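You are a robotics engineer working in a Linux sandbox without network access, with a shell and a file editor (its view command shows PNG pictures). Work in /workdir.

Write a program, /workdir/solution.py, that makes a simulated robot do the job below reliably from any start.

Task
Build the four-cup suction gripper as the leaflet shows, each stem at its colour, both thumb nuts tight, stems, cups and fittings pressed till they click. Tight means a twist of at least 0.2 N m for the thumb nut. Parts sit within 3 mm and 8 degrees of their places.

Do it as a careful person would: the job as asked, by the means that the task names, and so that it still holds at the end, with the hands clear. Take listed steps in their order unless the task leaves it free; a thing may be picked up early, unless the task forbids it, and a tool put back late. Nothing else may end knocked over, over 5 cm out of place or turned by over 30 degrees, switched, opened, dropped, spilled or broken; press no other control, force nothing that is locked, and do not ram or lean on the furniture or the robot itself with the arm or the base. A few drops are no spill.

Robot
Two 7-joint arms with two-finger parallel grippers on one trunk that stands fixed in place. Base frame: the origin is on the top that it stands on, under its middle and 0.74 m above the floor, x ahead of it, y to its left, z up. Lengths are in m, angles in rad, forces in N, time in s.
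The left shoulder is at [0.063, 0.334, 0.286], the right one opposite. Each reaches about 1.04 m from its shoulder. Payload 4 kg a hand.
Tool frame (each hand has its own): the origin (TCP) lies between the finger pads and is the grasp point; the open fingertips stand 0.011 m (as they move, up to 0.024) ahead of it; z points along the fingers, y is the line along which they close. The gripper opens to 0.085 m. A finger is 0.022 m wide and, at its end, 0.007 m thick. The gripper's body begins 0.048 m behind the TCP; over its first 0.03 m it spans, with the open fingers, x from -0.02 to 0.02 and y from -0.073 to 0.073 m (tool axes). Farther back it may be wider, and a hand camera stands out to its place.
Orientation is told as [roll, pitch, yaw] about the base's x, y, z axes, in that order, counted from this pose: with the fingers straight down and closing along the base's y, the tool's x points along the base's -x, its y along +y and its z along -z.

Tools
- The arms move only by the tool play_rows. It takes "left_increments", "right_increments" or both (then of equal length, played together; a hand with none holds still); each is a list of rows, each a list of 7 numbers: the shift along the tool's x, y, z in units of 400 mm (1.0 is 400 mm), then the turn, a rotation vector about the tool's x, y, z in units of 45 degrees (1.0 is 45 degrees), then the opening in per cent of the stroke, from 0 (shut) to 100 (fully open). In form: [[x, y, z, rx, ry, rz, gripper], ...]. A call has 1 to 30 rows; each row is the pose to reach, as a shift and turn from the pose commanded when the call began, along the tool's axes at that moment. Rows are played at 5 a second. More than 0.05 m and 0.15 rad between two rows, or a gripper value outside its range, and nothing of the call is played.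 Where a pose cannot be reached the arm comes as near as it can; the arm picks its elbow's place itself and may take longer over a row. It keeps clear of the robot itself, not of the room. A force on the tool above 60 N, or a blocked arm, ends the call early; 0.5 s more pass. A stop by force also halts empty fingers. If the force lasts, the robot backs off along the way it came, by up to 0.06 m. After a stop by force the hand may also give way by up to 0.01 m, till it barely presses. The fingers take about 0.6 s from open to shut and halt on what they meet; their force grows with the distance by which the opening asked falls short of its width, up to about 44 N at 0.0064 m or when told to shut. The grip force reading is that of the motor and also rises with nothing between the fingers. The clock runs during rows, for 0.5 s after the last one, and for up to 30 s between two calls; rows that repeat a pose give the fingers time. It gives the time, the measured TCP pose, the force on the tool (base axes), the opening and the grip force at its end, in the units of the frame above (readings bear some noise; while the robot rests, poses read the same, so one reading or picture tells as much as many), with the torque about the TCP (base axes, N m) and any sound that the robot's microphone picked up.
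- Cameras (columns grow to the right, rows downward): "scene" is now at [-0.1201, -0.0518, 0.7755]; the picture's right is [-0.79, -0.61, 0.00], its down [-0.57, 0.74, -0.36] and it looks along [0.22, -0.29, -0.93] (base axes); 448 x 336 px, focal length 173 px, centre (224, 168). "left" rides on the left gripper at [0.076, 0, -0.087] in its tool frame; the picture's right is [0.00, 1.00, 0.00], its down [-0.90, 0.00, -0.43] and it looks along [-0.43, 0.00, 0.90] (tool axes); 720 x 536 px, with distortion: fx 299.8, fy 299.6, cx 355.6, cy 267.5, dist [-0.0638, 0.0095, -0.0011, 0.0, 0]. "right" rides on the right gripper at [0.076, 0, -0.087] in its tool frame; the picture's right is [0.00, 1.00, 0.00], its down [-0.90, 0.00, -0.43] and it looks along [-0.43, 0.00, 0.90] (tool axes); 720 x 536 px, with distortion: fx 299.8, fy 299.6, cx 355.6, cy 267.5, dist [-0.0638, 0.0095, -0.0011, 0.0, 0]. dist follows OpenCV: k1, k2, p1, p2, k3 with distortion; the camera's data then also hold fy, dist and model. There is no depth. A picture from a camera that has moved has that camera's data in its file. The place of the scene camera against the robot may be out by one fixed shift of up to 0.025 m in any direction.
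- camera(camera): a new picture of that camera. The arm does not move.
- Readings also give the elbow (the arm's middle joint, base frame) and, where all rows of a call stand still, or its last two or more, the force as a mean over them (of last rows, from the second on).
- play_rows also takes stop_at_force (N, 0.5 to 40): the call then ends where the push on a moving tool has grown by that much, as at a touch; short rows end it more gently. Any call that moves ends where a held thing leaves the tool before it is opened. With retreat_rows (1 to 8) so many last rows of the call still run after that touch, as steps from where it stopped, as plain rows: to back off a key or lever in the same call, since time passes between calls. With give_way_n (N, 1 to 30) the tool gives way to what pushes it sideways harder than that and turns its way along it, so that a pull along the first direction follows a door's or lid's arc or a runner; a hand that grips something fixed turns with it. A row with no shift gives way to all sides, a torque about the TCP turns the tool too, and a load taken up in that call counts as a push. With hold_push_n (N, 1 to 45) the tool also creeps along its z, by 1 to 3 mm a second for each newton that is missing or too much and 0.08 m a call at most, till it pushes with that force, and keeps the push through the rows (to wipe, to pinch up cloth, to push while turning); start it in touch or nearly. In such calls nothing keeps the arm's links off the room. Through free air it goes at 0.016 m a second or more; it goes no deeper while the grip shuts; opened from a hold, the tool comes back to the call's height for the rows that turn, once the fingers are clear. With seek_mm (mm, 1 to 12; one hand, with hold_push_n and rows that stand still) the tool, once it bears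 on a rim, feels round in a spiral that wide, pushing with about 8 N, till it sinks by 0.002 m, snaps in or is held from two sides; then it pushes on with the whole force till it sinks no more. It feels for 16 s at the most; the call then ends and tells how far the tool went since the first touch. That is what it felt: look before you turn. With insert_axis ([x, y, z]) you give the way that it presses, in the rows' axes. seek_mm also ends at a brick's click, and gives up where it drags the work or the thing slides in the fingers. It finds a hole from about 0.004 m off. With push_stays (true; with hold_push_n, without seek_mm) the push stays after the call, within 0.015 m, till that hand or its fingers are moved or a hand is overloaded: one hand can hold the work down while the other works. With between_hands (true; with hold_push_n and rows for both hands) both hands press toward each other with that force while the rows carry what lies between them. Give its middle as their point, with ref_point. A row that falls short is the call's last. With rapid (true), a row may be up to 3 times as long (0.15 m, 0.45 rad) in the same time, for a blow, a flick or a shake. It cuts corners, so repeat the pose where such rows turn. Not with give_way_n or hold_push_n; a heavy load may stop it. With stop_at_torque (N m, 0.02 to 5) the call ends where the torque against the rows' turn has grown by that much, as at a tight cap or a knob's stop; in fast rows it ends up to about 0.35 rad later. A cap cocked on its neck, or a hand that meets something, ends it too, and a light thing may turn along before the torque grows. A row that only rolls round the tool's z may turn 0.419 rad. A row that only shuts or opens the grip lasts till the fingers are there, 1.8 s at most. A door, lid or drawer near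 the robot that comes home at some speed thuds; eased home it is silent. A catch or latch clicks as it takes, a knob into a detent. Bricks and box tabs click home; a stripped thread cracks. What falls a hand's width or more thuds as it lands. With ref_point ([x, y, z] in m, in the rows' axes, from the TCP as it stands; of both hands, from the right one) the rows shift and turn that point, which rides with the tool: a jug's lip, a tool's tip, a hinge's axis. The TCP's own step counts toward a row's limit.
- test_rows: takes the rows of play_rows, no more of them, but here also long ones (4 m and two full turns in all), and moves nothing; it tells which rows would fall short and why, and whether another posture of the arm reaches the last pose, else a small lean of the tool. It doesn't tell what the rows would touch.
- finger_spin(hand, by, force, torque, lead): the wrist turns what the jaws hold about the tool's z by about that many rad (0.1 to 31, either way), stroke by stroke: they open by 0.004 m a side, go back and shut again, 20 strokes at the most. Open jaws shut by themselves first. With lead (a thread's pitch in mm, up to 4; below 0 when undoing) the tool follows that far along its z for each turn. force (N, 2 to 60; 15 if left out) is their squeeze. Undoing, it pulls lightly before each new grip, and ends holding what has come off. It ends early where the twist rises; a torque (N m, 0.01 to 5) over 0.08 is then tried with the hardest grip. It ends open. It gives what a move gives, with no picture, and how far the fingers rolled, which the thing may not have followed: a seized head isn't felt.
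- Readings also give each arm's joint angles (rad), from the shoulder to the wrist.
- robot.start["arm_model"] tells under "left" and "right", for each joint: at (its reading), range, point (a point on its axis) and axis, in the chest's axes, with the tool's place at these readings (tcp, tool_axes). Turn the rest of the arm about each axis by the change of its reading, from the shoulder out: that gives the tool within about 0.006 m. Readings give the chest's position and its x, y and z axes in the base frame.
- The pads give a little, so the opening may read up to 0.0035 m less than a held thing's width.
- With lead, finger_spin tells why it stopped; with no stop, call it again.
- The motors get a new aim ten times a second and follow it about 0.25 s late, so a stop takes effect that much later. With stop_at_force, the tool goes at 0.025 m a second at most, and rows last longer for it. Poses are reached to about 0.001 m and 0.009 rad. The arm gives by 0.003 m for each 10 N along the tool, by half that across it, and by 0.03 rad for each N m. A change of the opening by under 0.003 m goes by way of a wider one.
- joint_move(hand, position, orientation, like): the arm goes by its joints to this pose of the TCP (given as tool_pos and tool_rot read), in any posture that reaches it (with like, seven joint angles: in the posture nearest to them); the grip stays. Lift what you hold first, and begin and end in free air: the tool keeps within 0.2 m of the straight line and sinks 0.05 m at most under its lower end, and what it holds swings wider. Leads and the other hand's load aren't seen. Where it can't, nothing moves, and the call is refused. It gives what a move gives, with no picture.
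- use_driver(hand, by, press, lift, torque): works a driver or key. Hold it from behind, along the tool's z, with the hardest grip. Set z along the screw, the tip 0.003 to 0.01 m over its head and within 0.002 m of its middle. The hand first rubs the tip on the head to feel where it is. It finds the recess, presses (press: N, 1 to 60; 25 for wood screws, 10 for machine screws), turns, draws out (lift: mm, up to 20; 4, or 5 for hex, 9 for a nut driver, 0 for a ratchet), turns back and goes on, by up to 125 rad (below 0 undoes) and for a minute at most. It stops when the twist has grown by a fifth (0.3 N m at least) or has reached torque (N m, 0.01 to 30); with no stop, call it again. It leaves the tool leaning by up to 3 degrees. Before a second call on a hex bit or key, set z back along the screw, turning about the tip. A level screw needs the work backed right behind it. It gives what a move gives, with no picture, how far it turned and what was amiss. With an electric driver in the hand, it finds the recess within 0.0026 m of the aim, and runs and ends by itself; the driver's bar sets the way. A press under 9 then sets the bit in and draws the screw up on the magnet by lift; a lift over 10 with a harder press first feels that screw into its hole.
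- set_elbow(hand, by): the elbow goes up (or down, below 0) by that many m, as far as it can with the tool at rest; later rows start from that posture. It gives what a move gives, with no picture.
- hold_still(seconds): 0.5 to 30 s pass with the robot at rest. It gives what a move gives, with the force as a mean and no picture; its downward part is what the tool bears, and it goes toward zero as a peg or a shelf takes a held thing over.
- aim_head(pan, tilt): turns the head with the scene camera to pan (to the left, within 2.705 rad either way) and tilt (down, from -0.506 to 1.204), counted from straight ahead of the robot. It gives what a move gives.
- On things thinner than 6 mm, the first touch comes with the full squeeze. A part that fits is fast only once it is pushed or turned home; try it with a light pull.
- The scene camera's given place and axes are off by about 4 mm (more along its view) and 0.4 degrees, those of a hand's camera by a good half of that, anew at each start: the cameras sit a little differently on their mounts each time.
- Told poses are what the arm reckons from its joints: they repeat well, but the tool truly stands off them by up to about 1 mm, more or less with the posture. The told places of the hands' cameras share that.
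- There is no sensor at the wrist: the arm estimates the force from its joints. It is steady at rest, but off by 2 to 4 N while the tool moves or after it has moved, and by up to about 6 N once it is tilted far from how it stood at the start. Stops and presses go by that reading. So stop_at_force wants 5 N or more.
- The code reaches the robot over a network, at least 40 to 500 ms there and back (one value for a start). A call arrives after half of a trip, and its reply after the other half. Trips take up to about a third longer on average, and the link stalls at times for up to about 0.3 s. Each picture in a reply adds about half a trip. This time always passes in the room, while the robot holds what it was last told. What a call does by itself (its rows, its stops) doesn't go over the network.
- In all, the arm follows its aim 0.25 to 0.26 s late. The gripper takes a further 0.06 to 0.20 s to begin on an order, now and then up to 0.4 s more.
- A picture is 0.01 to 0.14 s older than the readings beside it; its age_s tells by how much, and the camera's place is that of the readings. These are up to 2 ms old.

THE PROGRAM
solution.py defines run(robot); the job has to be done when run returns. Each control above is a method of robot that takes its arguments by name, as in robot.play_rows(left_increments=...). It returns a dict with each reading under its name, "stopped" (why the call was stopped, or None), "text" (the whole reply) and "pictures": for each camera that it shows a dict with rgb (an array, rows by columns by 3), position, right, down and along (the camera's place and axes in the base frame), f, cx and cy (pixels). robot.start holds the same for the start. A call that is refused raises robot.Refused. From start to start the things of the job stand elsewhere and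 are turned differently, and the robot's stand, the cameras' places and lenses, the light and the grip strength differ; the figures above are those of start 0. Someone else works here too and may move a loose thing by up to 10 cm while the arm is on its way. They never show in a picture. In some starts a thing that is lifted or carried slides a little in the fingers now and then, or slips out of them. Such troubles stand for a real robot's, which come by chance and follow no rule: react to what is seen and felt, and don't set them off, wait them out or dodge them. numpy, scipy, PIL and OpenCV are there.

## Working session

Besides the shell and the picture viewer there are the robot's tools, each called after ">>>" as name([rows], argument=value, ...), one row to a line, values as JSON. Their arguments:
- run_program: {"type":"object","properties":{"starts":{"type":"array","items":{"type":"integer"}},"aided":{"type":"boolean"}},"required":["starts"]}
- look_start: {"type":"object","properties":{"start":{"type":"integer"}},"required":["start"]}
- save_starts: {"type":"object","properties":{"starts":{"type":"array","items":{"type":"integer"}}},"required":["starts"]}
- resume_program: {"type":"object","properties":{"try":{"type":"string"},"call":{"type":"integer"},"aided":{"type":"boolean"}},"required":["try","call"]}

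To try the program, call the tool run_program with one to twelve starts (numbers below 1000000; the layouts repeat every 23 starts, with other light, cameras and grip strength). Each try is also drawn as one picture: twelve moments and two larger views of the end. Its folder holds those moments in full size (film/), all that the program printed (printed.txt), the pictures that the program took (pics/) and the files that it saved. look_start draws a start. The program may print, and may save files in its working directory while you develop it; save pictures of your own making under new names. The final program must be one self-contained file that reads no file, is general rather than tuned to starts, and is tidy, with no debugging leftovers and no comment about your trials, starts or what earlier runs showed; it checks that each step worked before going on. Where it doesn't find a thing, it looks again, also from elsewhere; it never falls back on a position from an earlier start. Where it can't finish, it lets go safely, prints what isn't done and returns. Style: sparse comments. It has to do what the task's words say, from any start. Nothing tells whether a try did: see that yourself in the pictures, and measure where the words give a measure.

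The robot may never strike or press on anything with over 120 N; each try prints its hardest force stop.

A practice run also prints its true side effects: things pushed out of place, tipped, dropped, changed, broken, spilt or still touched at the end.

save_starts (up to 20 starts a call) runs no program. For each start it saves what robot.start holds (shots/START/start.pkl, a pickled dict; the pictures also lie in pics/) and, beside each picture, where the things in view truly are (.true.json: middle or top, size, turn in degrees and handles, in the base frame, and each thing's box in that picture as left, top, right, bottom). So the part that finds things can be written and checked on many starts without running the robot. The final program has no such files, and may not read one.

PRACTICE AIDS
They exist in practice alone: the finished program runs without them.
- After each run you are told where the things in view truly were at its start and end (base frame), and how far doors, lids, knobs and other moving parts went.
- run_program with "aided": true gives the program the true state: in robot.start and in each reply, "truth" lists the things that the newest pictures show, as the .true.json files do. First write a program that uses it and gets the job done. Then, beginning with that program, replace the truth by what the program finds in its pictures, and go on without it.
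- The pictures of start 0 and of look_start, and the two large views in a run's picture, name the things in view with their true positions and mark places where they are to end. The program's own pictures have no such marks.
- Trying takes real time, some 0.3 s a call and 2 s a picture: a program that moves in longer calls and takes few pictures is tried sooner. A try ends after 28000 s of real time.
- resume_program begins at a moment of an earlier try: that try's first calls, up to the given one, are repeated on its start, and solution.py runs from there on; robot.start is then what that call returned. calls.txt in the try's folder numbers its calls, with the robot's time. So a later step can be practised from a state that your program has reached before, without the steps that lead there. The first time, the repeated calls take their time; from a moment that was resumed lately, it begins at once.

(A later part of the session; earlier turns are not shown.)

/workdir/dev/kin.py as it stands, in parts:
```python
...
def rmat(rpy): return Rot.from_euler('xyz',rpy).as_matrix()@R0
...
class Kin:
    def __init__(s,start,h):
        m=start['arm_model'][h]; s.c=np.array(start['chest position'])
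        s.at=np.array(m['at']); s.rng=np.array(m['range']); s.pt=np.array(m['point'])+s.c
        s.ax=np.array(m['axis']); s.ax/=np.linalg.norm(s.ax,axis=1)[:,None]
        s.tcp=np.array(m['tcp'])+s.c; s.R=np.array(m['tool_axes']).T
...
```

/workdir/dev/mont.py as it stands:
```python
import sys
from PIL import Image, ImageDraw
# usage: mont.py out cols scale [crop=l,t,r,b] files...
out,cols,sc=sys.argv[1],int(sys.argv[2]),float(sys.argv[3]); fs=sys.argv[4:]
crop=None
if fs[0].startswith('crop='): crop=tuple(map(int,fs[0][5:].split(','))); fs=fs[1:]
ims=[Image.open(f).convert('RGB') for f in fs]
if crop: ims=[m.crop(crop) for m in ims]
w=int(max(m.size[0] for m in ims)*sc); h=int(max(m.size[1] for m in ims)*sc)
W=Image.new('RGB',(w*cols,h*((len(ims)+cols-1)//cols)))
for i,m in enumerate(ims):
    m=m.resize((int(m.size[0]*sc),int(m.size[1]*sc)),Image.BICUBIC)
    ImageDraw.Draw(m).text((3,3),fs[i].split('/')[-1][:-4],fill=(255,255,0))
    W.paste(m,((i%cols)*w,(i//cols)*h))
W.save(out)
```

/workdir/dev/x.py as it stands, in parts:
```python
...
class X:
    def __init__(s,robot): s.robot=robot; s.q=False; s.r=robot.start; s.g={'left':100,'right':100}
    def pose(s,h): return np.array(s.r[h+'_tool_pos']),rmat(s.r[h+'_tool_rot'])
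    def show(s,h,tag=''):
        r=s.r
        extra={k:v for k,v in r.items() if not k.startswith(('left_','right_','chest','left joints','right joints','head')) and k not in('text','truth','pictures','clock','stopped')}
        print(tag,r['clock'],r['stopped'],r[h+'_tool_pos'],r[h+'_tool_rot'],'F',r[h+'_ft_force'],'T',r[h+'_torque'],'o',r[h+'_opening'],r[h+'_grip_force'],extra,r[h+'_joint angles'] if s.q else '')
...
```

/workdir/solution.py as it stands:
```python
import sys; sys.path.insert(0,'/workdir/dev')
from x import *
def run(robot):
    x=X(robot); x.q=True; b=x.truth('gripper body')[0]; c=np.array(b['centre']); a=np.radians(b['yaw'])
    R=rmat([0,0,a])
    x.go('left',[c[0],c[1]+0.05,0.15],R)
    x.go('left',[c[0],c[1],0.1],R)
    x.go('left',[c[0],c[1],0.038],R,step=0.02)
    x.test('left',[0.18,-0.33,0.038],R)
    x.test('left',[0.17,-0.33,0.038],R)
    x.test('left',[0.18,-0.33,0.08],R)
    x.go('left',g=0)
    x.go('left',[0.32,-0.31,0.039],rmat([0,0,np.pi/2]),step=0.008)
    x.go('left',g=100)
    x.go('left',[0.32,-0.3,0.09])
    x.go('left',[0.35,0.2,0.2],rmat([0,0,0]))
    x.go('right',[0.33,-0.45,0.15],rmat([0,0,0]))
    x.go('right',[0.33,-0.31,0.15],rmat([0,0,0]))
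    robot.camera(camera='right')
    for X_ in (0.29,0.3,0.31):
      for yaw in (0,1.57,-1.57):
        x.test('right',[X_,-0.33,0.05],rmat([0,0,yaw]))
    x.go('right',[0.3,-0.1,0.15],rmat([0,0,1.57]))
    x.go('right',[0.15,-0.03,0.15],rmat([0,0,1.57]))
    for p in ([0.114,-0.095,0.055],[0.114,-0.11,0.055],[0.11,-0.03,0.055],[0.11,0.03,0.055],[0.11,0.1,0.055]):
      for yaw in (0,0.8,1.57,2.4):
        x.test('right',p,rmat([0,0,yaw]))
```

>>> run_program(starts=[1], aided=true)

```text
start 1: the program ran to its end; ended at 31 s after 45 calls; force stops 0; side effects: none; picture: runs/007_start1/film.png
truly, at the start (base frame, m): gripper body middle [0.203, -0.313, 0.03], turned 97.0 degrees; filter plug middle [0.228, -0.727, 0.015], turned -93.0 degrees; filter plug middle [0.273, -0.699, 0.015], turned -93.0 degrees; filter plug middle [0.282, -0.549, 0.015], turned -93.0 degrees; filter plug middle [0.241, -0.517, 0.015], turned -93.0 degrees; gasket middle [0.184, -0.619, 0.022], turned 87.0 degrees; port plate middle [0.102, -0.614, 0.025], turned 87.0 degrees; thumb nut middle [0.234, -0.652, 0.016], turned -93.0 degrees; thumb nut middle [0.237, -0.592, 0.016], turned -93.0 degrees; hose coupler middle [0.26, -0.085, 0.031], turned 86.0 degrees; vacuum sensor middle [0.264, -0.015, 0.029], turned 86.0 degrees; brass silencer middle [0.269, 0.055, 0.033], turned 86.0 degrees; red cup stem middle [0.122, 0.024, 0.038], turned 86.0 degrees; yellow cup stem middle [0.114, -0.095, 0.038], turned 86.0 degrees; green cup stem middle [0.126, 0.084, 0.038], turned 86.0 degrees; blue cup stem middle [0.118, -0.035, 0.038], turned 86.0 degrees
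truly, at the end (base frame, m): gripper body middle [0.308, -0.31, 0.03], turned 90.0 degrees; filter plug middle [0.228, -0.727, 0.015], turned -93.0 degrees; filter plug middle [0.273, -0.699, 0.015], turned -93.0 degrees; filter plug middle [0.282, -0.549, 0.015], turned -93.0 degrees; filter plug middle [0.241, -0.517, 0.015], turned -93.0 degrees; gasket middle [0.184, -0.619, 0.022], turned 87.0 degrees; port plate middle [0.102, -0.614, 0.025], turned 87.0 degrees; thumb nut middle [0.234, -0.652, 0.016], turned -93.0 degrees; thumb nut middle [0.237, -0.592, 0.016], turned -93.0 degrees; hose coupler middle [0.26, -0.085, 0.031], turned 86.0 degrees; vacuum sensor middle [0.264, -0.015, 0.029], turned 86.0 degrees; brass silencer middle [0.269, 0.055, 0.033], turned 86.0 degrees; red cup stem middle [0.122, 0.024, 0.038], turned 86.0 degrees; yellow cup stem middle [0.114, -0.095, 0.038], turned 86.0 degrees; green cup stem middle [0.126, 0.084, 0.038], turned 86.0 degrees; blue cup stem middle [0.118, -0.035, 0.038], turned 86.0 degrees
reach
test [0.31, -0.33, 0.05] [ 0.    0.   -1.57] every row is in reach
 27.1 None [0.2991, -0.0994, 0.1492] [0.002, 0.0, 1.573] F [2.3, 0.6, 0.2] T [0.06, 0.22, 0.01] o 0.0851 0.1 {} [0.784, 0.286, 0.026, 2.11, -0.014, 0.747, -2.318]
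 29.4 None [0.1511, -0.0293, 0.1509] [-0.002, -0.002, 1.565] F [1.4, 0.1, -1.1] T [0.18, 0.13, -0.02] o 0.0851 0.0 {} [1.215, 0.25, -0.072, 2.159, 0.028, 0.731, -2.88]
test [0.114, -0.095, 0.055] [0. 0. 0.] every row is in reach
test [0.114, -0.095, 0.055] [0.  0.  0.8] every row is in reach
test [0.114, -0.095, 0.055] [0.   0.   1.57] every row is in reach
test [0.114, -0.095, 0.055] [0.  0.  2.4] every row is in reach
test [0.114, -0.11, 0.055] [0. 0. 0.] right hand would fall short: row 1 (row 1: joint 4, 7 at its end (1 is at the shoulder); short by 0.014 m and 0.14 rad; another posture of the arm reaches the last pose)
test [0.114, -0.11, 0.055] [0.  0.  0.8] right hand would fall short: row 1 (row 1: joint 4, 7 at its end (1 is at the shoulder); short by 0.007 m and 0.035 rad; another posture of the arm reaches the last pose)
test [0.114, -0.11, 0.055] [0.   0.   1.57] every row is in reach
test [0.114, -0.11, 0.055] [0.  0.  2.4] every row is in reach
test [0.11, -0.03, 0.055] [0. 0. 0.] right hand would fall short: row 1 (row 1: the arm would meet the robot's body; short by 0.02 m and 0.297 rad; another posture of the arm reaches the last pose)
test [0.11, -0.03, 0.055] [0.  0.  0.8] every row is in reach
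test [0.11, -0.03, 0.055] [0.   0.   1.57] every row is in reach
test [0.11, -0.03, 0.055] [0.  0.  2.4] every row is in reach
test [0.11, 0.03, 0.055] [0. 0. 0.] right hand would fall short: row 1 (row 1: the arm would meet the robot's body; short by 0.037 m and 0.471 rad; another posture of the arm reaches the last pose)
test [0.11, 0.03, 0.055] [0.  0.  0.8] every row is in reach
test [0.11, 0.03, 0.055] [0.   0.   1.57] every row is in reach
test [0.11, 0.03, 0.055] [0.  0.  2.4] every row is in reach
test [0.11, 0.1, 0.055] [0. 0. 0.] right hand would fall short: row 1 (row 1: the arm would meet the robot's body; short by 0.067 m and 0.628 rad; another posture of the arm reaches the last pose)
test [0.11, 0.1, 0.055] [0.  0.  0.8] right hand would fall short: row 1 (row 1: the arm would meet the robot's body; short by 0.006 m and 0.035 rad; another posture of the arm reaches the last pose)
test [0.11, 0.1, 0.055] [0.   0.   1.57] every row is in reach
test [0.11, 0.1, 0.055] [0.  0.  2.4] every row is in reach
```

```bash
cd /workdir; head -23 runs/007_start1/printed.txt | cut -c1-260; ls runs/007_start1/pics; python3 dev/mont.py /tmp/m.png 2 1 runs/007_start1/film/03*.png runs/007_start1/pics/0[1-9]*_right.png
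```

```text
 3.4 None [0.2036, -0.2628, 0.1494] [0.002, -0.002, 1.695] F [-0.2, 0.5, 0.2] T [0.09, -0.02, -0.03] o 0.0851 0.1 {} [1.367, 0.843, 0.08, 1.073, -0.065, 1.229, 0.155]
 4.3 None [0.2019, -0.313, 0.1009] [-0.005, -0.003, 1.691] F [-1.4, -0.1, -0.2] T [0.08, -0.29, 0.2] o 0.0851 0.1 {} [1.382, 1.023, 0.08, 0.853, -0.065, 1.271, 0.127]
 5.7 None [0.2042, -0.3135, 0.0373] [-0.002, 0.004, 1.693] F [-0.1, -0.6, 1.5] T [0.38, -0.08, 0.14] o 0.0851 0.1 {} [1.375, 1.091, 0.07, 0.916, -0.065, 1.133, 0.133]
test [0.18, -0.33, 0.038] [0.    0.    1.693] left hand would fall short: row 1 (row 1: the arm would meet the robot's body; short by 0.017 m and 0.0 rad; no clear posture reaches the last pose from here; it does with the tool turned by [-0.419, 0.314, 0.0] ra
test [0.17, -0.33, 0.038] [0.    0.    1.693] left hand would fall short: row 1 (row 1: the arm would meet the robot's body; short by 0.026 m and 0.0 rad; no clear posture reaches the last pose from here)
test [0.18, -0.33, 0.08] [0.    0.    1.693] left hand would fall short: row 1 (row 1: the arm would meet the robot's body; short by 0.029 m and 0.0 rad; no clear posture reaches the last pose from here; it does with the tool turned by [-0.419, 0.314, 0.0] rad
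 7.6 None [0.204, -0.3135, 0.0382] [0.004, 0.004, 1.693] F [2.4, -0.9, 0.4] T [0.01, -0.03, 0.14] o 0.0541 28.6 {} [1.372, 1.091, 0.065, 0.916, -0.068, 1.134, 0.136]
 11.1 None [0.3083, -0.3115, 0.0379] [0.012, -0.004, 1.564] F [-11.4, -0.3, -0.2] T [0.41, 0.04, 0.41] o 0.0541 28.6 {} [1.203, 1.189, 0.026, 0.691, -0.035, 1.271, 0.394]
 13.2 None [0.3091, -0.3112, 0.038] [0.011, -0.002, 1.564] F [0.0, -0.2, -1.2] T [0.04, -0.01, -0.15] o 0.0848 0.0 {} [1.201, 1.189, 0.024, 0.691, -0.033, 1.269, 0.396]
 14.1 None [0.3301, -0.2984, 0.0904] [0.002, 0.0, 1.572] F [0.0, 0.4, -0.4] T [0.07, -0.13, 0.12] o 0.0848 0.1 {} [1.169, 1.117, 0.024, 0.681, -0.024, 1.346, 0.417]
 17.5 None [0.3499, 0.1999, 0.1997] [-0.004, -0.002, -0.005] F [0.2, -1.5, -0.5] T [0.32, -0.11, -0.1] o 0.0848 0.0 {} [-0.319, 0.269, -0.888, 2.044, 0.255, 0.939, 2.443]
 20.9 None [0.3303, -0.4508, 0.1505] [-0.001, 0.0, 0.0] F [0.3, -0.2, -0.6] T [0.05, 0.05, -0.19] o 0.0851 0.1 {} [-0.253, 0.211, 0.201, 2.217, -0.063, 0.716, -2.646]
 23.2 None [0.3301, -0.3101, 0.1491] [0.0, 0.0, 0.0] F [0.2, -1.1, 0.4] T [0.19, -0.03, -0.11] o 0.0851 0.1 {} [0.499, 0.171, 0.492, 2.297, -0.124, 0.696, -3.06]
test [0.29, -0.33, 0.05] [0. 0. 0.] every row is in reach
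test [0.29, -0.33, 0.05] [0.   0.   1.57] every row is in reach
test [0.29, -0.33, 0.05] [ 0.    0.   -1.57] right hand would fall short: row 1 (row 1: joint 4, 7 at its end (1 is at the shoulder); short by 0.015 m and 0.209 rad; another posture of the arm reaches the last pose)
test [0.3, -0.33, 0.05] [0. 0. 0.] every row is in reach
test [0.3, -0.33, 0.05] [0.   0.   1.57] every row is in reach
test [0.3, -0.33, 0.05] [ 0.    0.   -1.57] every row is in reach
test [0.31, -0.33, 0.05] [0. 0. 0.] every row is in reach
test [0.31, -0.33, 0.05] [0.   0.   1.57] every row is in reach
test [0.31, -0.33, 0.05] [ 0.    0.   -1.57] every row is in reach
 27.1 None [0.2991, -0.0994, 0.1492] [0.002, 0.0, 1.573] F [2.3, 0.6, 0.2] T [0.06, 0.22, 0.01] o 0.0851 0.1 {} [0.784, 0.286, 0.026, 2.11, -0.014, 0.747, -2.318]
000_left.json
000_left.png
000_right.json
000_right.png
000_scene.json
000_scene.png
018_right.json
018_right.png
```

View /tmp/m.png

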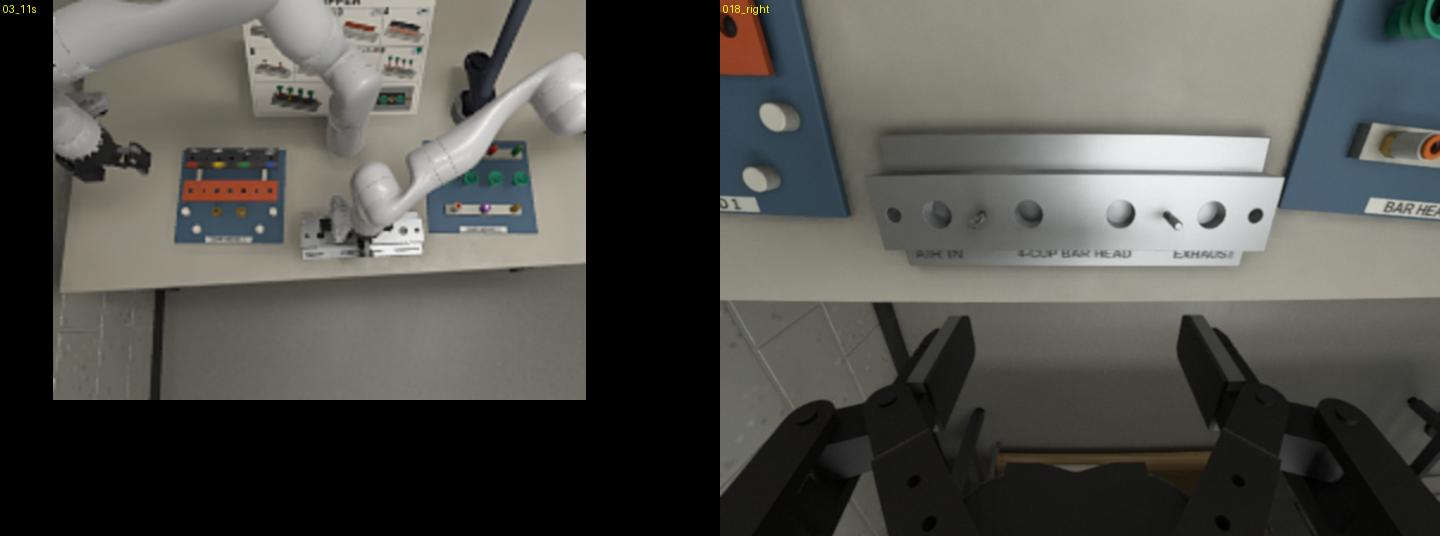

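```bash
cd /workdir
cat > /tmp/a.py <<'E'
import sys; sys.path.insert(0,'dev')
from x import *
from PIL import Image
W=Image.new('RGB',(360*5,268*5))
for s in range(23):
    d=pickle.load(open(f'shots/{s}/start.pkl','rb'))
    for h in ('right',):
        c=d['pictures'][h]; R=rmat(d[h+'_tool_rot']); p=np.array(d[h+'_tool_pos'])
        print(s,h,c['rgb'].shape,R.T@(c['position']-p),R.T@c['along'],R.T@c['right'],c['f'],c.get('fy'),c['cx'],c['cy'],c.get('dist'),c.get('model'))
        W.paste(Image.fromarray(c['rgb']).resize((360,268)),((s%5)*360,(s//5)*268))
print(repr(c['position'].tolist()),c.keys())
W.save('/tmp/m.png')
E
python3 /tmp/a.py
```

```text
0 right (536, 720, 3) [ 0.0763 -0.0005 -0.0872] [-0.4309  0.0011  0.9024] [ 0.0004  1.     -0.0009] 299.8 299.6 355.6 267.5 [-0.0638  0.0095 -0.0011  0.      0.    ] radial
1 right (536, 720, 3) [ 0.0748 -0.0009 -0.0874] [-0.4299 -0.0015  0.9029] [0.0001 1.     0.0017] 299.8 299.6 355.6 267.5 [-0.0638  0.0095 -0.0011  0.      0.    ] radial
2 right (536, 720, 3) [ 0.076  -0.0011 -0.0873] [-0.4311  0.0004  0.9024] [ 0.0008  1.     -0.0001] 299.8 299.6 355.6 267.5 [-0.0638  0.0095 -0.0011  0.      0.    ] radial
3 right (536, 720, 3) [ 0.0747 -0.0001 -0.0874] [-0.4306  0.0001  0.9026] [0.0002 1.     0.0001] 299.8 299.6 355.6 267.5 [-0.0638  0.0095 -0.0011  0.      0.    ] radial
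4 right (536, 720, 3) [ 0.0756  0.0013 -0.0874] [-0.4308 -0.001   0.9025] [-0.0015  1.      0.0004] 299.8 299.6 355.6 267.5 [-0.0638  0.0095 -0.0011  0.      0.    ] radial
5 right (536, 720, 3) [ 0.0767  0.0002 -0.0872] [-0.4295 -0.0011  0.9031] [0.0004 1.     0.0015] 299.8 299.6 355.6 267.5 [-0.0638  0.0095 -0.0011  0.      0.    ] radial
6 right (536, 720, 3) [ 0.0758 -0.0009 -0.0872] [-0.4293 -0.0008  0.9032] [-0.0003  1.      0.0008] 299.8 299.6 355.6 267.5 [-0.0638  0.0095 -0.0011  0.      0.    ] radial
7 right (536, 720, 3) [ 0.0754 -0.0007 -0.0872] [-0.4299 -0.0016  0.9029] [-0.0022  1.      0.0007] 299.8 299.6 355.6 267.5 [-0.0638  0.0095 -0.0011  0.      0.    ] radial
8 right (536, 720, 3) [ 0.0761 -0.0008 -0.0871] [-0.4314 -0.0009  0.9022] [-0.0009  1.      0.0005] 299.8 299.6 355.6 267.5 [-0.0638  0.0095 -0.0011  0.      0.    ] radial
9 right (536, 720, 3) [ 0.0745 -0.0002 -0.0872] [-0.4296  0.001   0.9031] [ 0.0014  1.     -0.0004] 299.8 299.6 355.6 267.5 [-0.0638  0.0095 -0.0011  0.      0.    ] radial
10 right (536, 720, 3) [ 0.0754  0.0012 -0.0877] [-0.4285 -0.0023  0.9036] [-0.0009  1.      0.0021] 299.8 299.6 355.6 267.5 [-0.0638  0.0095 -0.0011  0.      0.    ] radial
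11 right (536, 720, 3) [ 0.077  -0.0001 -0.0876] [-0.4314 -0.0002  0.9022] [-0.0015  1.     -0.0005] 299.8 299.6 355.6 267.5 [-0.0638  0.0095 -0.0011  0.      0.    ] radial
12 right (536, 720, 3) [ 0.0754 -0.0007 -0.0869] [-0.4304 -0.0008  0.9027] [0.0002 1.     0.0009] 299.8 299.6 355.6 267.5 [-0.0638  0.0095 -0.0011  0.      0.    ] radial
13 right (536, 720, 3) [ 0.0746  0.0001 -0.0872] [-0.4319  0.0002  0.9019] [-0.0006  1.     -0.0005] 299.8 299.6 355.6 267.5 [-0.0638  0.0095 -0.0011  0.      0.    ] radial
14 right (536, 720, 3) [ 0.0763  0.0008 -0.0872] [-0.4316  0.0006  0.902 ] [0.0015 1.     0.0001] 299.8 299.6 355.6 267.5 [-0.0638  0.0095 -0.0011  0.      0.    ] radial
15 right (536, 720, 3) [ 0.075   0.0001 -0.0873] [-0.4305  0.001   0.9026] [ 0.0019  1.     -0.0002] 299.8 299.6 355.6 267.5 [-0.0638  0.0095 -0.0011  0.      0.    ] radial
16 right (536, 720, 3) [ 0.0758 -0.0009 -0.0874] [-0.4304 -0.0007  0.9027] [-0.002   1.     -0.0002] 299.8 299.6 355.6 267.5 [-0.0638  0.0095 -0.0011  0.      0.    ] radial
17 right (536, 720, 3) [ 0.0752 -0.0007 -0.0873] [-0.431  -0.0001  0.9024] [0.0002 1.     0.0002] 299.8 299.6 355.6 267.5 [-0.0638  0.0095 -0.0011  0.      0.    ] radial
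18 right (536, 720, 3) [ 0.0758  0.0007 -0.0872] [-0.4308  0.0021  0.9024] [ 0.0004  1.     -0.0021] 299.8 299.6 355.6 267.5 [-0.0638  0.0095 -0.0011  0.      0.    ] radial
19 right (536, 720, 3) [ 0.0755  0.0011 -0.0874] [-0.4315 -0.0007  0.9022] [-0.0019  1.     -0.0002] 299.8 299.6 355.6 267.5 [-0.0638  0.0095 -0.0011  0.      0.    ] radial
20 right (536, 720, 3) [ 0.0761 -0.0009 -0.0876] [-0.4288 -0.0013  0.9034] [0.0001 1.     0.0015] 299.8 299.6 355.6 267.5 [-0.0638  0.0095 -0.0011  0.      0.    ] radial
21 right (536, 720, 3) [ 0.0762 -0.0011 -0.0873] [-0.4315 -0.0009  0.9021] [-0.0009  1.      0.0006] 299.8 299.6 355.6 267.5 [-0.0638  0.0095 -0.0011  0.      0.    ] radial
22 right (536, 720, 3) [ 0.077   0.0004 -0.0872] [-0.4296 -0.002   0.903 ] [-0.0007  1.      0.0019] 299.8 299.6 355.6 267.5 [-0.0638  0.0095 -0.0011  0.      0.    ] radial
[0.3011, -0.5318, 0.4394] dict_keys(['position', 'right', 'down', 'along', 'f', 'cx', 'cy', 'fy', 'dist', 'model', 'age_s', 'rgb'])
```

View /tmp/m.png

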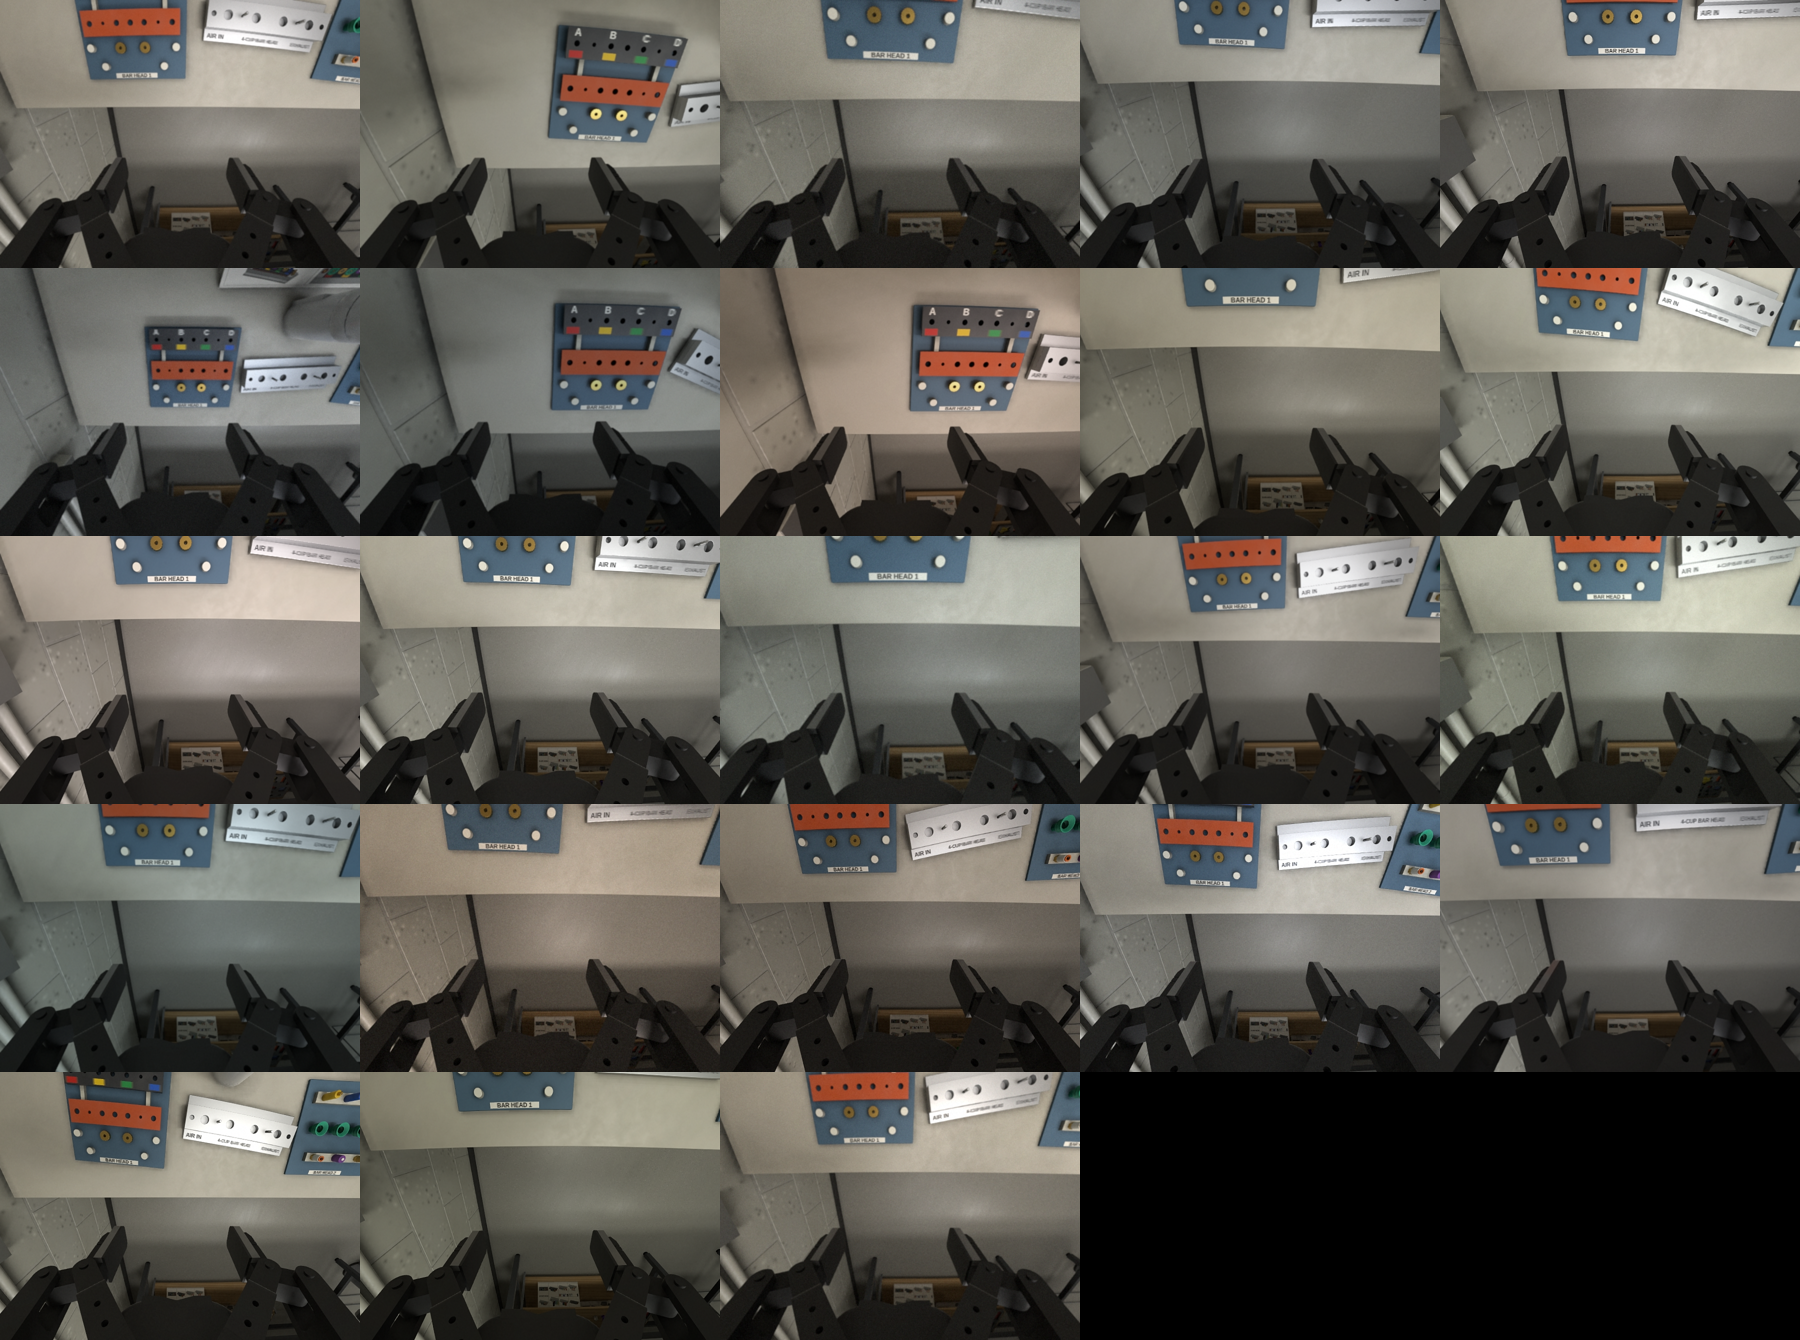

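```bash
cd /workdir; mkdir -p src; cat > src/a_geom.py <<'E'
"""Builds the four-cup suction gripper in the order of its leaflet."""
import itertools
from dataclasses import dataclass, field

import cv2
import numpy as np
from scipy import ndimage
from scipy.spatial.transform import Rotation

MM = 0.001
DEG = np.pi / 180
UP = np.array([0.0, 0.0, 1.0])


class Trouble(Exception):
    pass


# ---------------------------------------------------------------- poses (4 x 4)

def frame(position=(0, 0, 0), rotvec=(0, 0, 0)):
    pose = np.eye(4)
    pose[:3, :3] = cv2.Rodrigues(np.array(rotvec, float))[0]
    pose[:3, 3] = position
    return pose


def flat(x, y, z=0.0, yaw=0.0):
    return frame((x, y, z), (0, 0, yaw))


def tool_at(position, yaw, pitch=0.0, roll=0.0):
    pose = frame(position)
    pose[:3, :3] = Rotation.from_euler("xyz", (roll, pitch, yaw)).as_matrix() @ np.diag([-1.0, 1, -1])
    return pose


def inverse(pose):
    out = np.eye(4)
    out[:3, :3] = pose[:3, :3].T
    out[:3, 3] = -pose[:3, :3].T @ pose[:3, 3]
    return out


def apply(pose, points):
    return np.asarray(points, float) @ pose[:3, :3].T + pose[:3, 3]


def shifted(pose, shift):
    return frame(shift) @ pose


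def raised(pose, height):
    return shifted(pose, UP * height)


def at_height(pose, z):
    return raised(pose, z - pose[2, 3])


def rotvec_of(pose):
    return Rotation.from_matrix(pose[:3, :3]).as_rotvec()


def yaw_of(pose):
    return np.arctan2(-pose[0, 1], pose[1, 1])


def wrap(angle):
    return (angle + np.pi) % (2 * np.pi) - np.pi


def norm(vector):
    return float(np.linalg.norm(vector))


def apart(a, b):
    return norm(a[:3, 3] - b[:3, 3])


def apart_flat(a, b):
    return norm(a[:2, 3] - b[:2, 3])

E
cat > src/b_shot.py <<'E'

# ---------------------------------------------------------------- pictures

class Shot:
    """A hand camera's picture together with the tool pose that it was taken from."""

    def __init__(self, picture, eye, opening):
        self.eye, self.opening = eye, opening
        self.tool = camera_pose(picture) @ inverse(eye.told)
        self.rgb = np.asarray(picture["rgb"])[..., :3].astype(np.float32)
        self.focal = np.array([picture["f"], picture.get("fy", picture["f"])])
        self.centre = np.array([picture["cx"], picture["cy"]]) - 0.5
        self.dist = np.array(picture.get("dist", np.zeros(5)), float)
        self.size = np.array(self.rgb.shape[1::-1])
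        self.smooth = cv2.GaussianBlur(self.rgb, (0, 0), 0.8)
        self.slope = [cv2.Sobel(self.smooth, -1, dx, 1 - dx, scale=1 / 8) for dx in (1, 0)]
        self.free = np.ones(self.rgb.shape[:2], np.float32)

    @property
    def camera(self):
        return self.tool @ self.eye.mount

    def project(self, points, camera=None):
        local = apply(inverse(self.camera if camera is None else camera), points)
        depth = np.maximum(local[..., 2], 1e-3)
        x, y = local[..., 0] / depth, local[..., 1] / depth
        k1, k2, p1, p2, k3 = self.dist
        r2 = np.minimum(x * x + y * y, 4.0)
        radial = 1 + r2 * (k1 + r2 * (k2 + r2 * k3))
        u = x * radial + 2 * p1 * x * y + p2 * (r2 + 2 * x * x)
        v = y * radial + p1 * (r2 + 2 * y * y) + 2 * p2 * x * y
        return np.stack([u, v], -1) * self.focal + self.centre

    def rays(self, pixels):
        seen = (np.asarray(pixels, float).reshape(-1, 1, 2) - self.centre) / self.focal
        plane = cv2.undistortPointsIter(seen, np.eye(3), self.dist, None, None, (1, 20, 0))[:, 0]
        return np.c_[plane, np.ones(len(plane))] @ self.camera[:3, :3].T

    def on_level(self, pixels, z):
        rays, origin = self.rays(pixels), self.camera[:3, 3]
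        return origin + rays * ((z - origin[2]) / np.minimum(rays[:, 2:], -1e-3))


class Eye:
    """Where a hand camera sits on its tool: as told, and as calibrated."""

    def __init__(self, picture, tool):
        self.told = inverse(tool) @ camera_pose(picture)
        self.mount = self.told.copy()


def camera_pose(picture):
    pose = frame(picture["position"])
    axes = np.column_stack([picture[key] for key in ("right", "down", "along")])
    pose[:3, :3] = Rotation.from_matrix(axes).as_matrix()
    return pose


def sample(image, pixels):
    """Bilinear lookup; zero outside the image."""
    grid = np.clip(pixels, -9, 9999).astype(np.float32).reshape(-1, 2)
    padded = np.r_[grid, np.zeros((-len(grid) % 512 or 512, 2), np.float32)].reshape(-1, 512, 2)
    values = cv2.remap(image, padded, None, cv2.INTER_LINEAR)
    return values.reshape((-1,) + image.shape[2:])[:len(grid)].reshape(pixels.shape[:-1] + image.shape[2:])

E
cat > src/e_arm.py <<'E'

# ---------------------------------------------------------------- arms

STROKE = 0.085


class Link:
    """The robot and its latest readings."""

    def __init__(self, robot):
        self.robot, self.state = robot, robot.start

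    def call(self, name, **arguments):
        reply = getattr(self.robot, name)(**arguments)
        if "clock" in reply:
            self.state = reply
        return reply


class Arm:
    def __init__(self, link, hand):
        self.link, self.hand = link, hand
        self.aim = self.pose
        self.grip = STROKE
        self.eye = Eye(link.state["pictures"][hand], self.pose)

    def read(self, name):
        return self.link.state[f"{self.hand}_{name}"]

    @property
    def pose(self):
        roll, pitch, yaw = self.read("tool_rot")
        return tool_at(self.read("tool_pos"), yaw, pitch, roll)

    @property
    def opening(self):
        return self.read("opening")

    @property
    def force(self):
        return np.array(self.read("ft_force"))

    def rows(self, poses):
        steps = [inverse(self.aim) @ pose for pose in poses]
        percent = float(np.clip(100 * self.grip / STROKE, 0, 100))
        rows = [[*(step[:3, 3] / 0.4), *(rotvec_of(step) / (np.pi / 4)), percent] for step in steps]
        return {f"{self.hand}_increments": np.array(rows).tolist()}

    def play(self, poses, free=True, **options):
        """Plays rows. In free air, and after any guarded call, the aim is taken anew from the readings."""
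        reply = self.link.call("play_rows", **self.rows(poses), **options)
        self.aim = self.pose if free or reply["stopped"] else poses[-1]
        return reply

    def path(self, goals, step, turn=0.14):
        poses, here = [], self.aim
        for goal in goals:
            shift, spin = goal[:3, 3] - here[:3, 3], rotvec_of(inverse(here) @ goal)
            count = int(max(norm(shift) / step, norm(spin) / turn)) + 1
            poses += [shifted(here, shift * k) @ frame(rotvec=spin * k) for k in np.arange(1, count + 1) / count]
            here = goal
        return poses

    def move(self, *goals, step=0.045, rest=0, **options):
        poses = self.path(goals, step) + [goals[-1]] * rest
        while len(poses) > 20:
            reply = self.play(poses[:18], free=False)
            poses = poses[18:]
            if reply["stopped"]:
                return reply
        return self.play(poses, **options)

    def set_grip(self, width, **options):
        self.grip = width
        return self.play([self.aim], **options)

    def look(self):
        picture = self.link.call("camera", camera=self.hand)["pictures"][self.hand]
        return Shot(picture, self.eye, self.opening)

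E
cat > dev/dbg.py <<'E'

# ---- development only
import pickle as _pk, os as _os
np.set_printoptions(precision=4, suppress=True, linewidth=170)
_call = Link.call
LOG = []
VERBOSE = [True]
def _logged(self, name, **a):
    r = _call(self, name, **a)
    n = len(LOG) + 1
    h = a.get('hand') or a.get('camera') or ('left' if 'left_increments' in a else 'right')
    rec = {k: v for k, v in r.items() if k != 'pictures'}
    rec.update(n=n, name=name, args=a, hand=h)
    if name == 'camera':
        pic = dict(r['pictures'][h]); _os.makedirs('my', exist_ok=True)
        cv2.imwrite(f'my/{n:04d}.png', np.asarray(pic.pop('rgb'))[..., ::-1], [cv2.IMWRITE_PNG_COMPRESSION, 1])
        rec['pic'] = pic; rec['state'] = {k: v for k, v in self.state.items() if k not in ('pictures', 'truth')}
    LOG.append(rec)
    with open('log.pkl', 'ab') as f: _pk.dump(rec, f)
    if 'clock' in r:
        extra = {k: v for k, v in r.items() if not k.startswith(('left_', 'right_', 'chest', 'left joints', 'right joints', 'head')) and k not in ('text', 'truth', 'pictures', 'clock') and v is not None}
        opt = {k: v for k, v in a.items() if 'increments' not in k and k != 'hand'}
        line = f"#{n} {r['clock']} {h[0]} {'' if name == 'play_rows' else name} {opt or ''} p{[round(1000 * v, 1) for v in r[h + '_tool_pos']]} r{r[h + '_tool_rot']} F{r[h + '_ft_force']} o{r[h + '_opening']} g{r[h + '_grip_force']} {extra or ''}"
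    else:
        line = f"#{n} {name} {h} {r['text'] if name != 'camera' else ''}"
    with open('trace.txt', 'a') as f: f.write(line + '\n')
    if VERBOSE[0]: print(line)
    return r
Link.call = _logged
def truth(link, name):
    for r in reversed([link.robot.start] + LOG):
        t = [t for t in r.get('truth', []) if t['name'] == name]
        if t: return t
    return []
def tpose(t): return flat(t['centre'][0], t['centre'][1], t['foot_top_z'][0], t['yaw'] * DEG)
def note(*a):
    line = ' '.join(str(x) for x in a)
    with open('trace.txt', 'a') as f: f.write('   ' + line + '\n')
    if VERBOSE[0]: print('  ', line)

E
cat > build.sh <<'E'
#!/bin/bash
# build.sh            -> final solution.py from src/
# build.sh exp.py     -> src/ + dev/dbg.py + exp.py
cd /workdir
if [ -z "$1" ]; then cat src/*.py > solution.py; else cat src/*.py dev/dbg.py "$@" > solution.py; fi
cat src/*.py > dev/sol.py
python3 -m py_compile solution.py
E
chmod +x build.sh
cat > dev/e1.py <<'E'
def run(robot):
    VERBOSE[0]=False
    L=Link(robot); l=Arm(L,'left'); r=Arm(L,'right')
    b=tpose(truth(L,'gripper body')[0]); c=b[:3,3]; a=yaw_of(b)
    def v(p,yaw,pitch=0,roll=0):
        q=r.move(tool_at(p,yaw*DEG,pitch,roll),rest=1); r.look(); print(len(LOG),p,yaw,pitch,q['stopped'],round(1000*norm(r.pose[:3,3]-p),1),r.read('joint angles'))
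    v([0.22,-0.62,0.14],0)
    v([0.18,-0.58,0.14],90)
    v([0.16,-0.62,0.14],180)
    v([0.18,-0.66,0.14],270)
    v([0.18,-0.62,0.07],180)
    v([0.13,-0.62,0.07],180,0.4)
    v([0.18,-0.62,0.07],90,0.4)
    v([0.22,-0.62,0.06],0,0.4)
    v([0.14,-0.62,0.06],0,0.4)
    v([0.29,-0.62,0.06],0,0.4)
    v([0.31,-0.66,0.045],0,1.1)
    v([0.25,-0.65,0.2],0)
    l.move(tool_at([c[0]+0.03,c[1]+0.06,0.13],a,0.44),rest=1); l.look()
    l.move(tool_at([c[0],c[1]+0.02,0.085],a,0.44),rest=1); l.look()
    l.move(tool_at([c[0],c[1]+0.005,0.04],a,0.44),step=0.02)
    l.set_grip(0)
    l.move(tool_at([0.32,-0.305,0.041],np.pi/2,0.44),step=0.008,rest=3,free=False)
    l.set_grip(STROKE,free=False)
    l.move(raised(l.aim,0.06))
    l.move(tool_at([0.35,0.25,0.25],np.pi/2))
    v([0.33,-0.45,0.15],90)
    v([0.33,-0.28,0.15],90)
    v([0.32,-0.32,0.09],90)
    v([0.32,-0.22,0.09],90,0.4)
    v([0.31,-0.31,0.12],180)
    v([0.32,-0.38,0.09],180)
    v([0.32,-0.24,0.09],180)
    v([0.33,-0.33,0.1],270)
    v([0.33,-0.33,0.1],150)
    v([0.37,-0.34,0.1],30,0.5)
    v([0.39,-0.34,0.05],20,1.15)
    v([0.37,-0.25,0.13],40,0.5)
    v([0.3,-0.1,0.15],90)
    v([0.2,0.03,0.15],90)
    v([0.17,0.0,0.15],180)
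    v([0.125,-0.03,0.1],180)
    v([0.195,-0.03,0.08],180)
    v([0.26,0,0.085],180)
    v([0.3,-0.08,0.09],90,0.4)
    v([0.31,-0.09,0.05],60,1.1)
    v([0.32,0.01,0.05],60,1.1)
    v([0.32,0.01,0.12],60,1.0)
    v([0.21,-0.14,0.12],70,1.0)
    v([0.20,-0.14,0.07],65,1.0)
    v([0.25,-0.12,0.15],80,0.5)
    v([0.3,-0.15,0.15],180,0)
    for g in (0.06,0.04,0.025,0.015,0):
        r.set_grip(g); r.look()
E
./build.sh dev/e1.py
```

```text
(no output)
```

>>> run_program(starts=[8], aided=true)

```text
start 8: the program ran to its end; ended at 129 s after 96 calls; force stops 0; side effects: none; picture: runs/008_start8/film.png
truly, at the start (base frame, m): gripper body middle [0.208, -0.311, 0.03], turned 99.0 degrees; filter plug middle [0.247, -0.725, 0.015], turned -90.0 degrees; filter plug middle [0.29, -0.695, 0.015], turned -90.0 degrees; filter plug middle [0.29, -0.545, 0.015], turned -90.0 degrees; filter plug middle [0.247, -0.515, 0.015], turned -90.0 degrees; gasket middle [0.196, -0.62, 0.022], turned 90.0 degrees; port plate middle [0.114, -0.62, 0.025], turned 90.0 degrees; thumb nut middle [0.248, -0.65, 0.016], turned -90.0 degrees; thumb nut middle [0.248, -0.59, 0.016], turned -90.0 degrees; hose coupler middle [0.267, -0.07, 0.031], turned 90.0 degrees; vacuum sensor middle [0.267, 0.0, 0.029], turned 90.0 degrees; brass silencer middle [0.267, 0.07, 0.033], turned 90.0 degrees; red cup stem middle [0.122, 0.03, 0.038], turned 90.0 degrees; green cup stem middle [0.122, 0.09, 0.038], turned 90.0 degrees; bellows cup middle [0.194, -0.09, 0.025], turned -90.0 degrees; bellows cup middle [0.194, -0.03, 0.025], turned -90.0 degrees
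truly, at the end (base frame, m): gripper body middle [0.318, -0.306, 0.03], turned 91.0 degrees; filter plug middle [0.247, -0.725, 0.015], turned -90.0 degrees; filter plug middle [0.29, -0.695, 0.015], turned -90.0 degrees; filter plug middle [0.29, -0.545, 0.015], turned -90.0 degrees; filter plug middle [0.247, -0.515, 0.015], turned -90.0 degrees; gasket middle [0.196, -0.62, 0.022], turned 90.0 degrees; port plate middle [0.114, -0.62, 0.025], turned 90.0 degrees; thumb nut middle [0.248, -0.65, 0.016], turned -90.0 degrees; thumb nut middle [0.248, -0.59, 0.016], turned -90.0 degrees; hose coupler middle [0.27, -0.059, 0.028], turned 175.0 degrees; vacuum sensor middle [0.267, 0.001, 0.029], turned 102.0 degrees; brass silencer middle [0.267, 0.07, 0.033], turned 90.0 degrees; red cup stem middle [0.122, 0.03, 0.038], turned 90.0 degrees; yellow cup stem middle [0.122, -0.09, 0.038], turned 90.0 degrees; green cup stem middle [0.122, 0.09, 0.038], turned 90.0 degrees; blue cup stem middle [0.122, -0.03, 0.038], turned 90.0 degrees
581, -0.756, 2.531, -0.675, -0.079, 1.677]
24 [0.25, -0.65, 0.2] 0 0 None 0.4 [-1.686, 0.415, -0.883, 1.885, -2.761, -1.023, 0.644]
36 [0.33, -0.45, 0.15] 90 0 None 0.5 [-1.354, 0.525, -1.271, 2.192, -2.477, -0.89, 1.243]
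38 [0.33, -0.28, 0.15] 90 0 None 0.6 [-0.766, 0.429, -1.216, 2.241, -2.585, -0.827, 0.749]
40 [0.32, -0.32, 0.09] 90 0 None 0.5 [-0.707, 0.525, -0.993, 2.377, -2.33, -0.621, 0.649]
42 [0.32, -0.22, 0.09] 90 0.4 None 0.6 [0.169, 0.654, -0.78, 2.143, -2.327, -1.052, 0.044]
44 [0.31, -0.31, 0.12] 180 0 None 0.8 [-0.923, 0.737, -1.492, 2.356, -2.204, -0.972, 1.948]
46 [0.32, -0.38, 0.09] 180 0 None 0.9 [-1.094, 0.836, -1.401, 2.361, -2.051, -0.97, 2.091]
48 [0.32, -0.24, 0.09] 180 0 None 0.7 [-0.539, 0.773, -1.312, 2.335, -2.094, -0.901, 1.644]
50 [0.33, -0.33, 0.1] 270 0 None 0.8 [-0.754, 1.525, -2.046, 2.337, -1.944, -1.871, 3.061]
52 [0.33, -0.33, 0.1] 150 0 None 0.9 [-0.883, 1.21, -1.759, 2.332, -1.96, -1.456, 1.154]
54 [0.37, -0.34, 0.1] 30 0.5 None 0.7 [-0.492, 0.974, -1.093, 1.827, -2.351, -1.484, -0.431]
56 [0.39, -0.34, 0.05] 20 1.15 None 1.1 [-0.176, 1.395, -0.726, 1.173, -2.536, -2.012, -0.309]
58 [0.37, -0.25, 0.13] 40 0.5 None 0.5 [-0.215, 0.897, -1.044, 1.744, -2.464, -1.515, -0.391]
60 [0.3, -0.1, 0.15] 90 0 None 0.7 [-0.147, 0.799, -1.461, 2.08, -2.246, -1.147, -0.171]
62 [0.2, 0.03, 0.15] 90 0 None 1.0 [0.407, 0.796, -1.307, 1.92, -2.278, -1.147, -0.487]
64 [0.17, 0.0, 0.15] 180 0 None 1.0 [0.367, 1.028, -1.649, 2.04, -2.093, -1.395, 0.763]
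66 [0.125, -0.03, 0.1] 180 0 None 0.5 [0.468, 1.045, -1.562, 2.225, -1.998, -1.255, 0.52]
68 [0.195, -0.03, 0.08] 180 0 None 0.9 [0.298, 1.138, -1.527, 2.178, -1.915, -1.293, 0.721]
70 [0.26, 0, 0.085] 180 0 None 0.5 [0.232, 1.18, -1.518, 1.993, -1.916, -1.368, 0.963]
72 [0.3, -0.08, 0.09] 90 0.4 None 0.9 [0.346, 0.976, -1.122, 1.834, -2.231, -1.436, -0.288]
74 [0.31, -0.09, 0.05] 60 1.1 None 11.4 [0.564, 1.403, -0.801, 1.101, -2.543, -2.056, -0.318]
76 [0.32, 0.01, 0.05] 60 1.1 None 33.8 [0.958, 1.384, 0.045, 0.785, -3.06, -2.053, 0.091]
78 [0.32, 0.01, 0.12] 60 1.0 None 68.8 [0.96, 1.351, 0.037, 0.794, -3.061, -2.056, 0.082]
80 [0.21, -0.14, 0.12] 70 1.0 None 169.6 [0.963, 1.332, 0.031, 0.841, -3.056, -2.028, 0.082]
82 [0.2, -0.14, 0.07] 65 1.0 None 164.3 [0.963, 1.328, 0.031, 0.848, -3.056, -2.025, 0.082]
84 [0.25, -0.12, 0.15] 80 0.5 None 148.8 [0.963, 1.328, 0.031, 0.848, -3.056, -2.025, 0.082]
86 [0.3, -0.15, 0.15] 180 0 None 158.0 [0.963, 1.328, 0.031, 0.848, -3.056, -2.025, 0.082]
```

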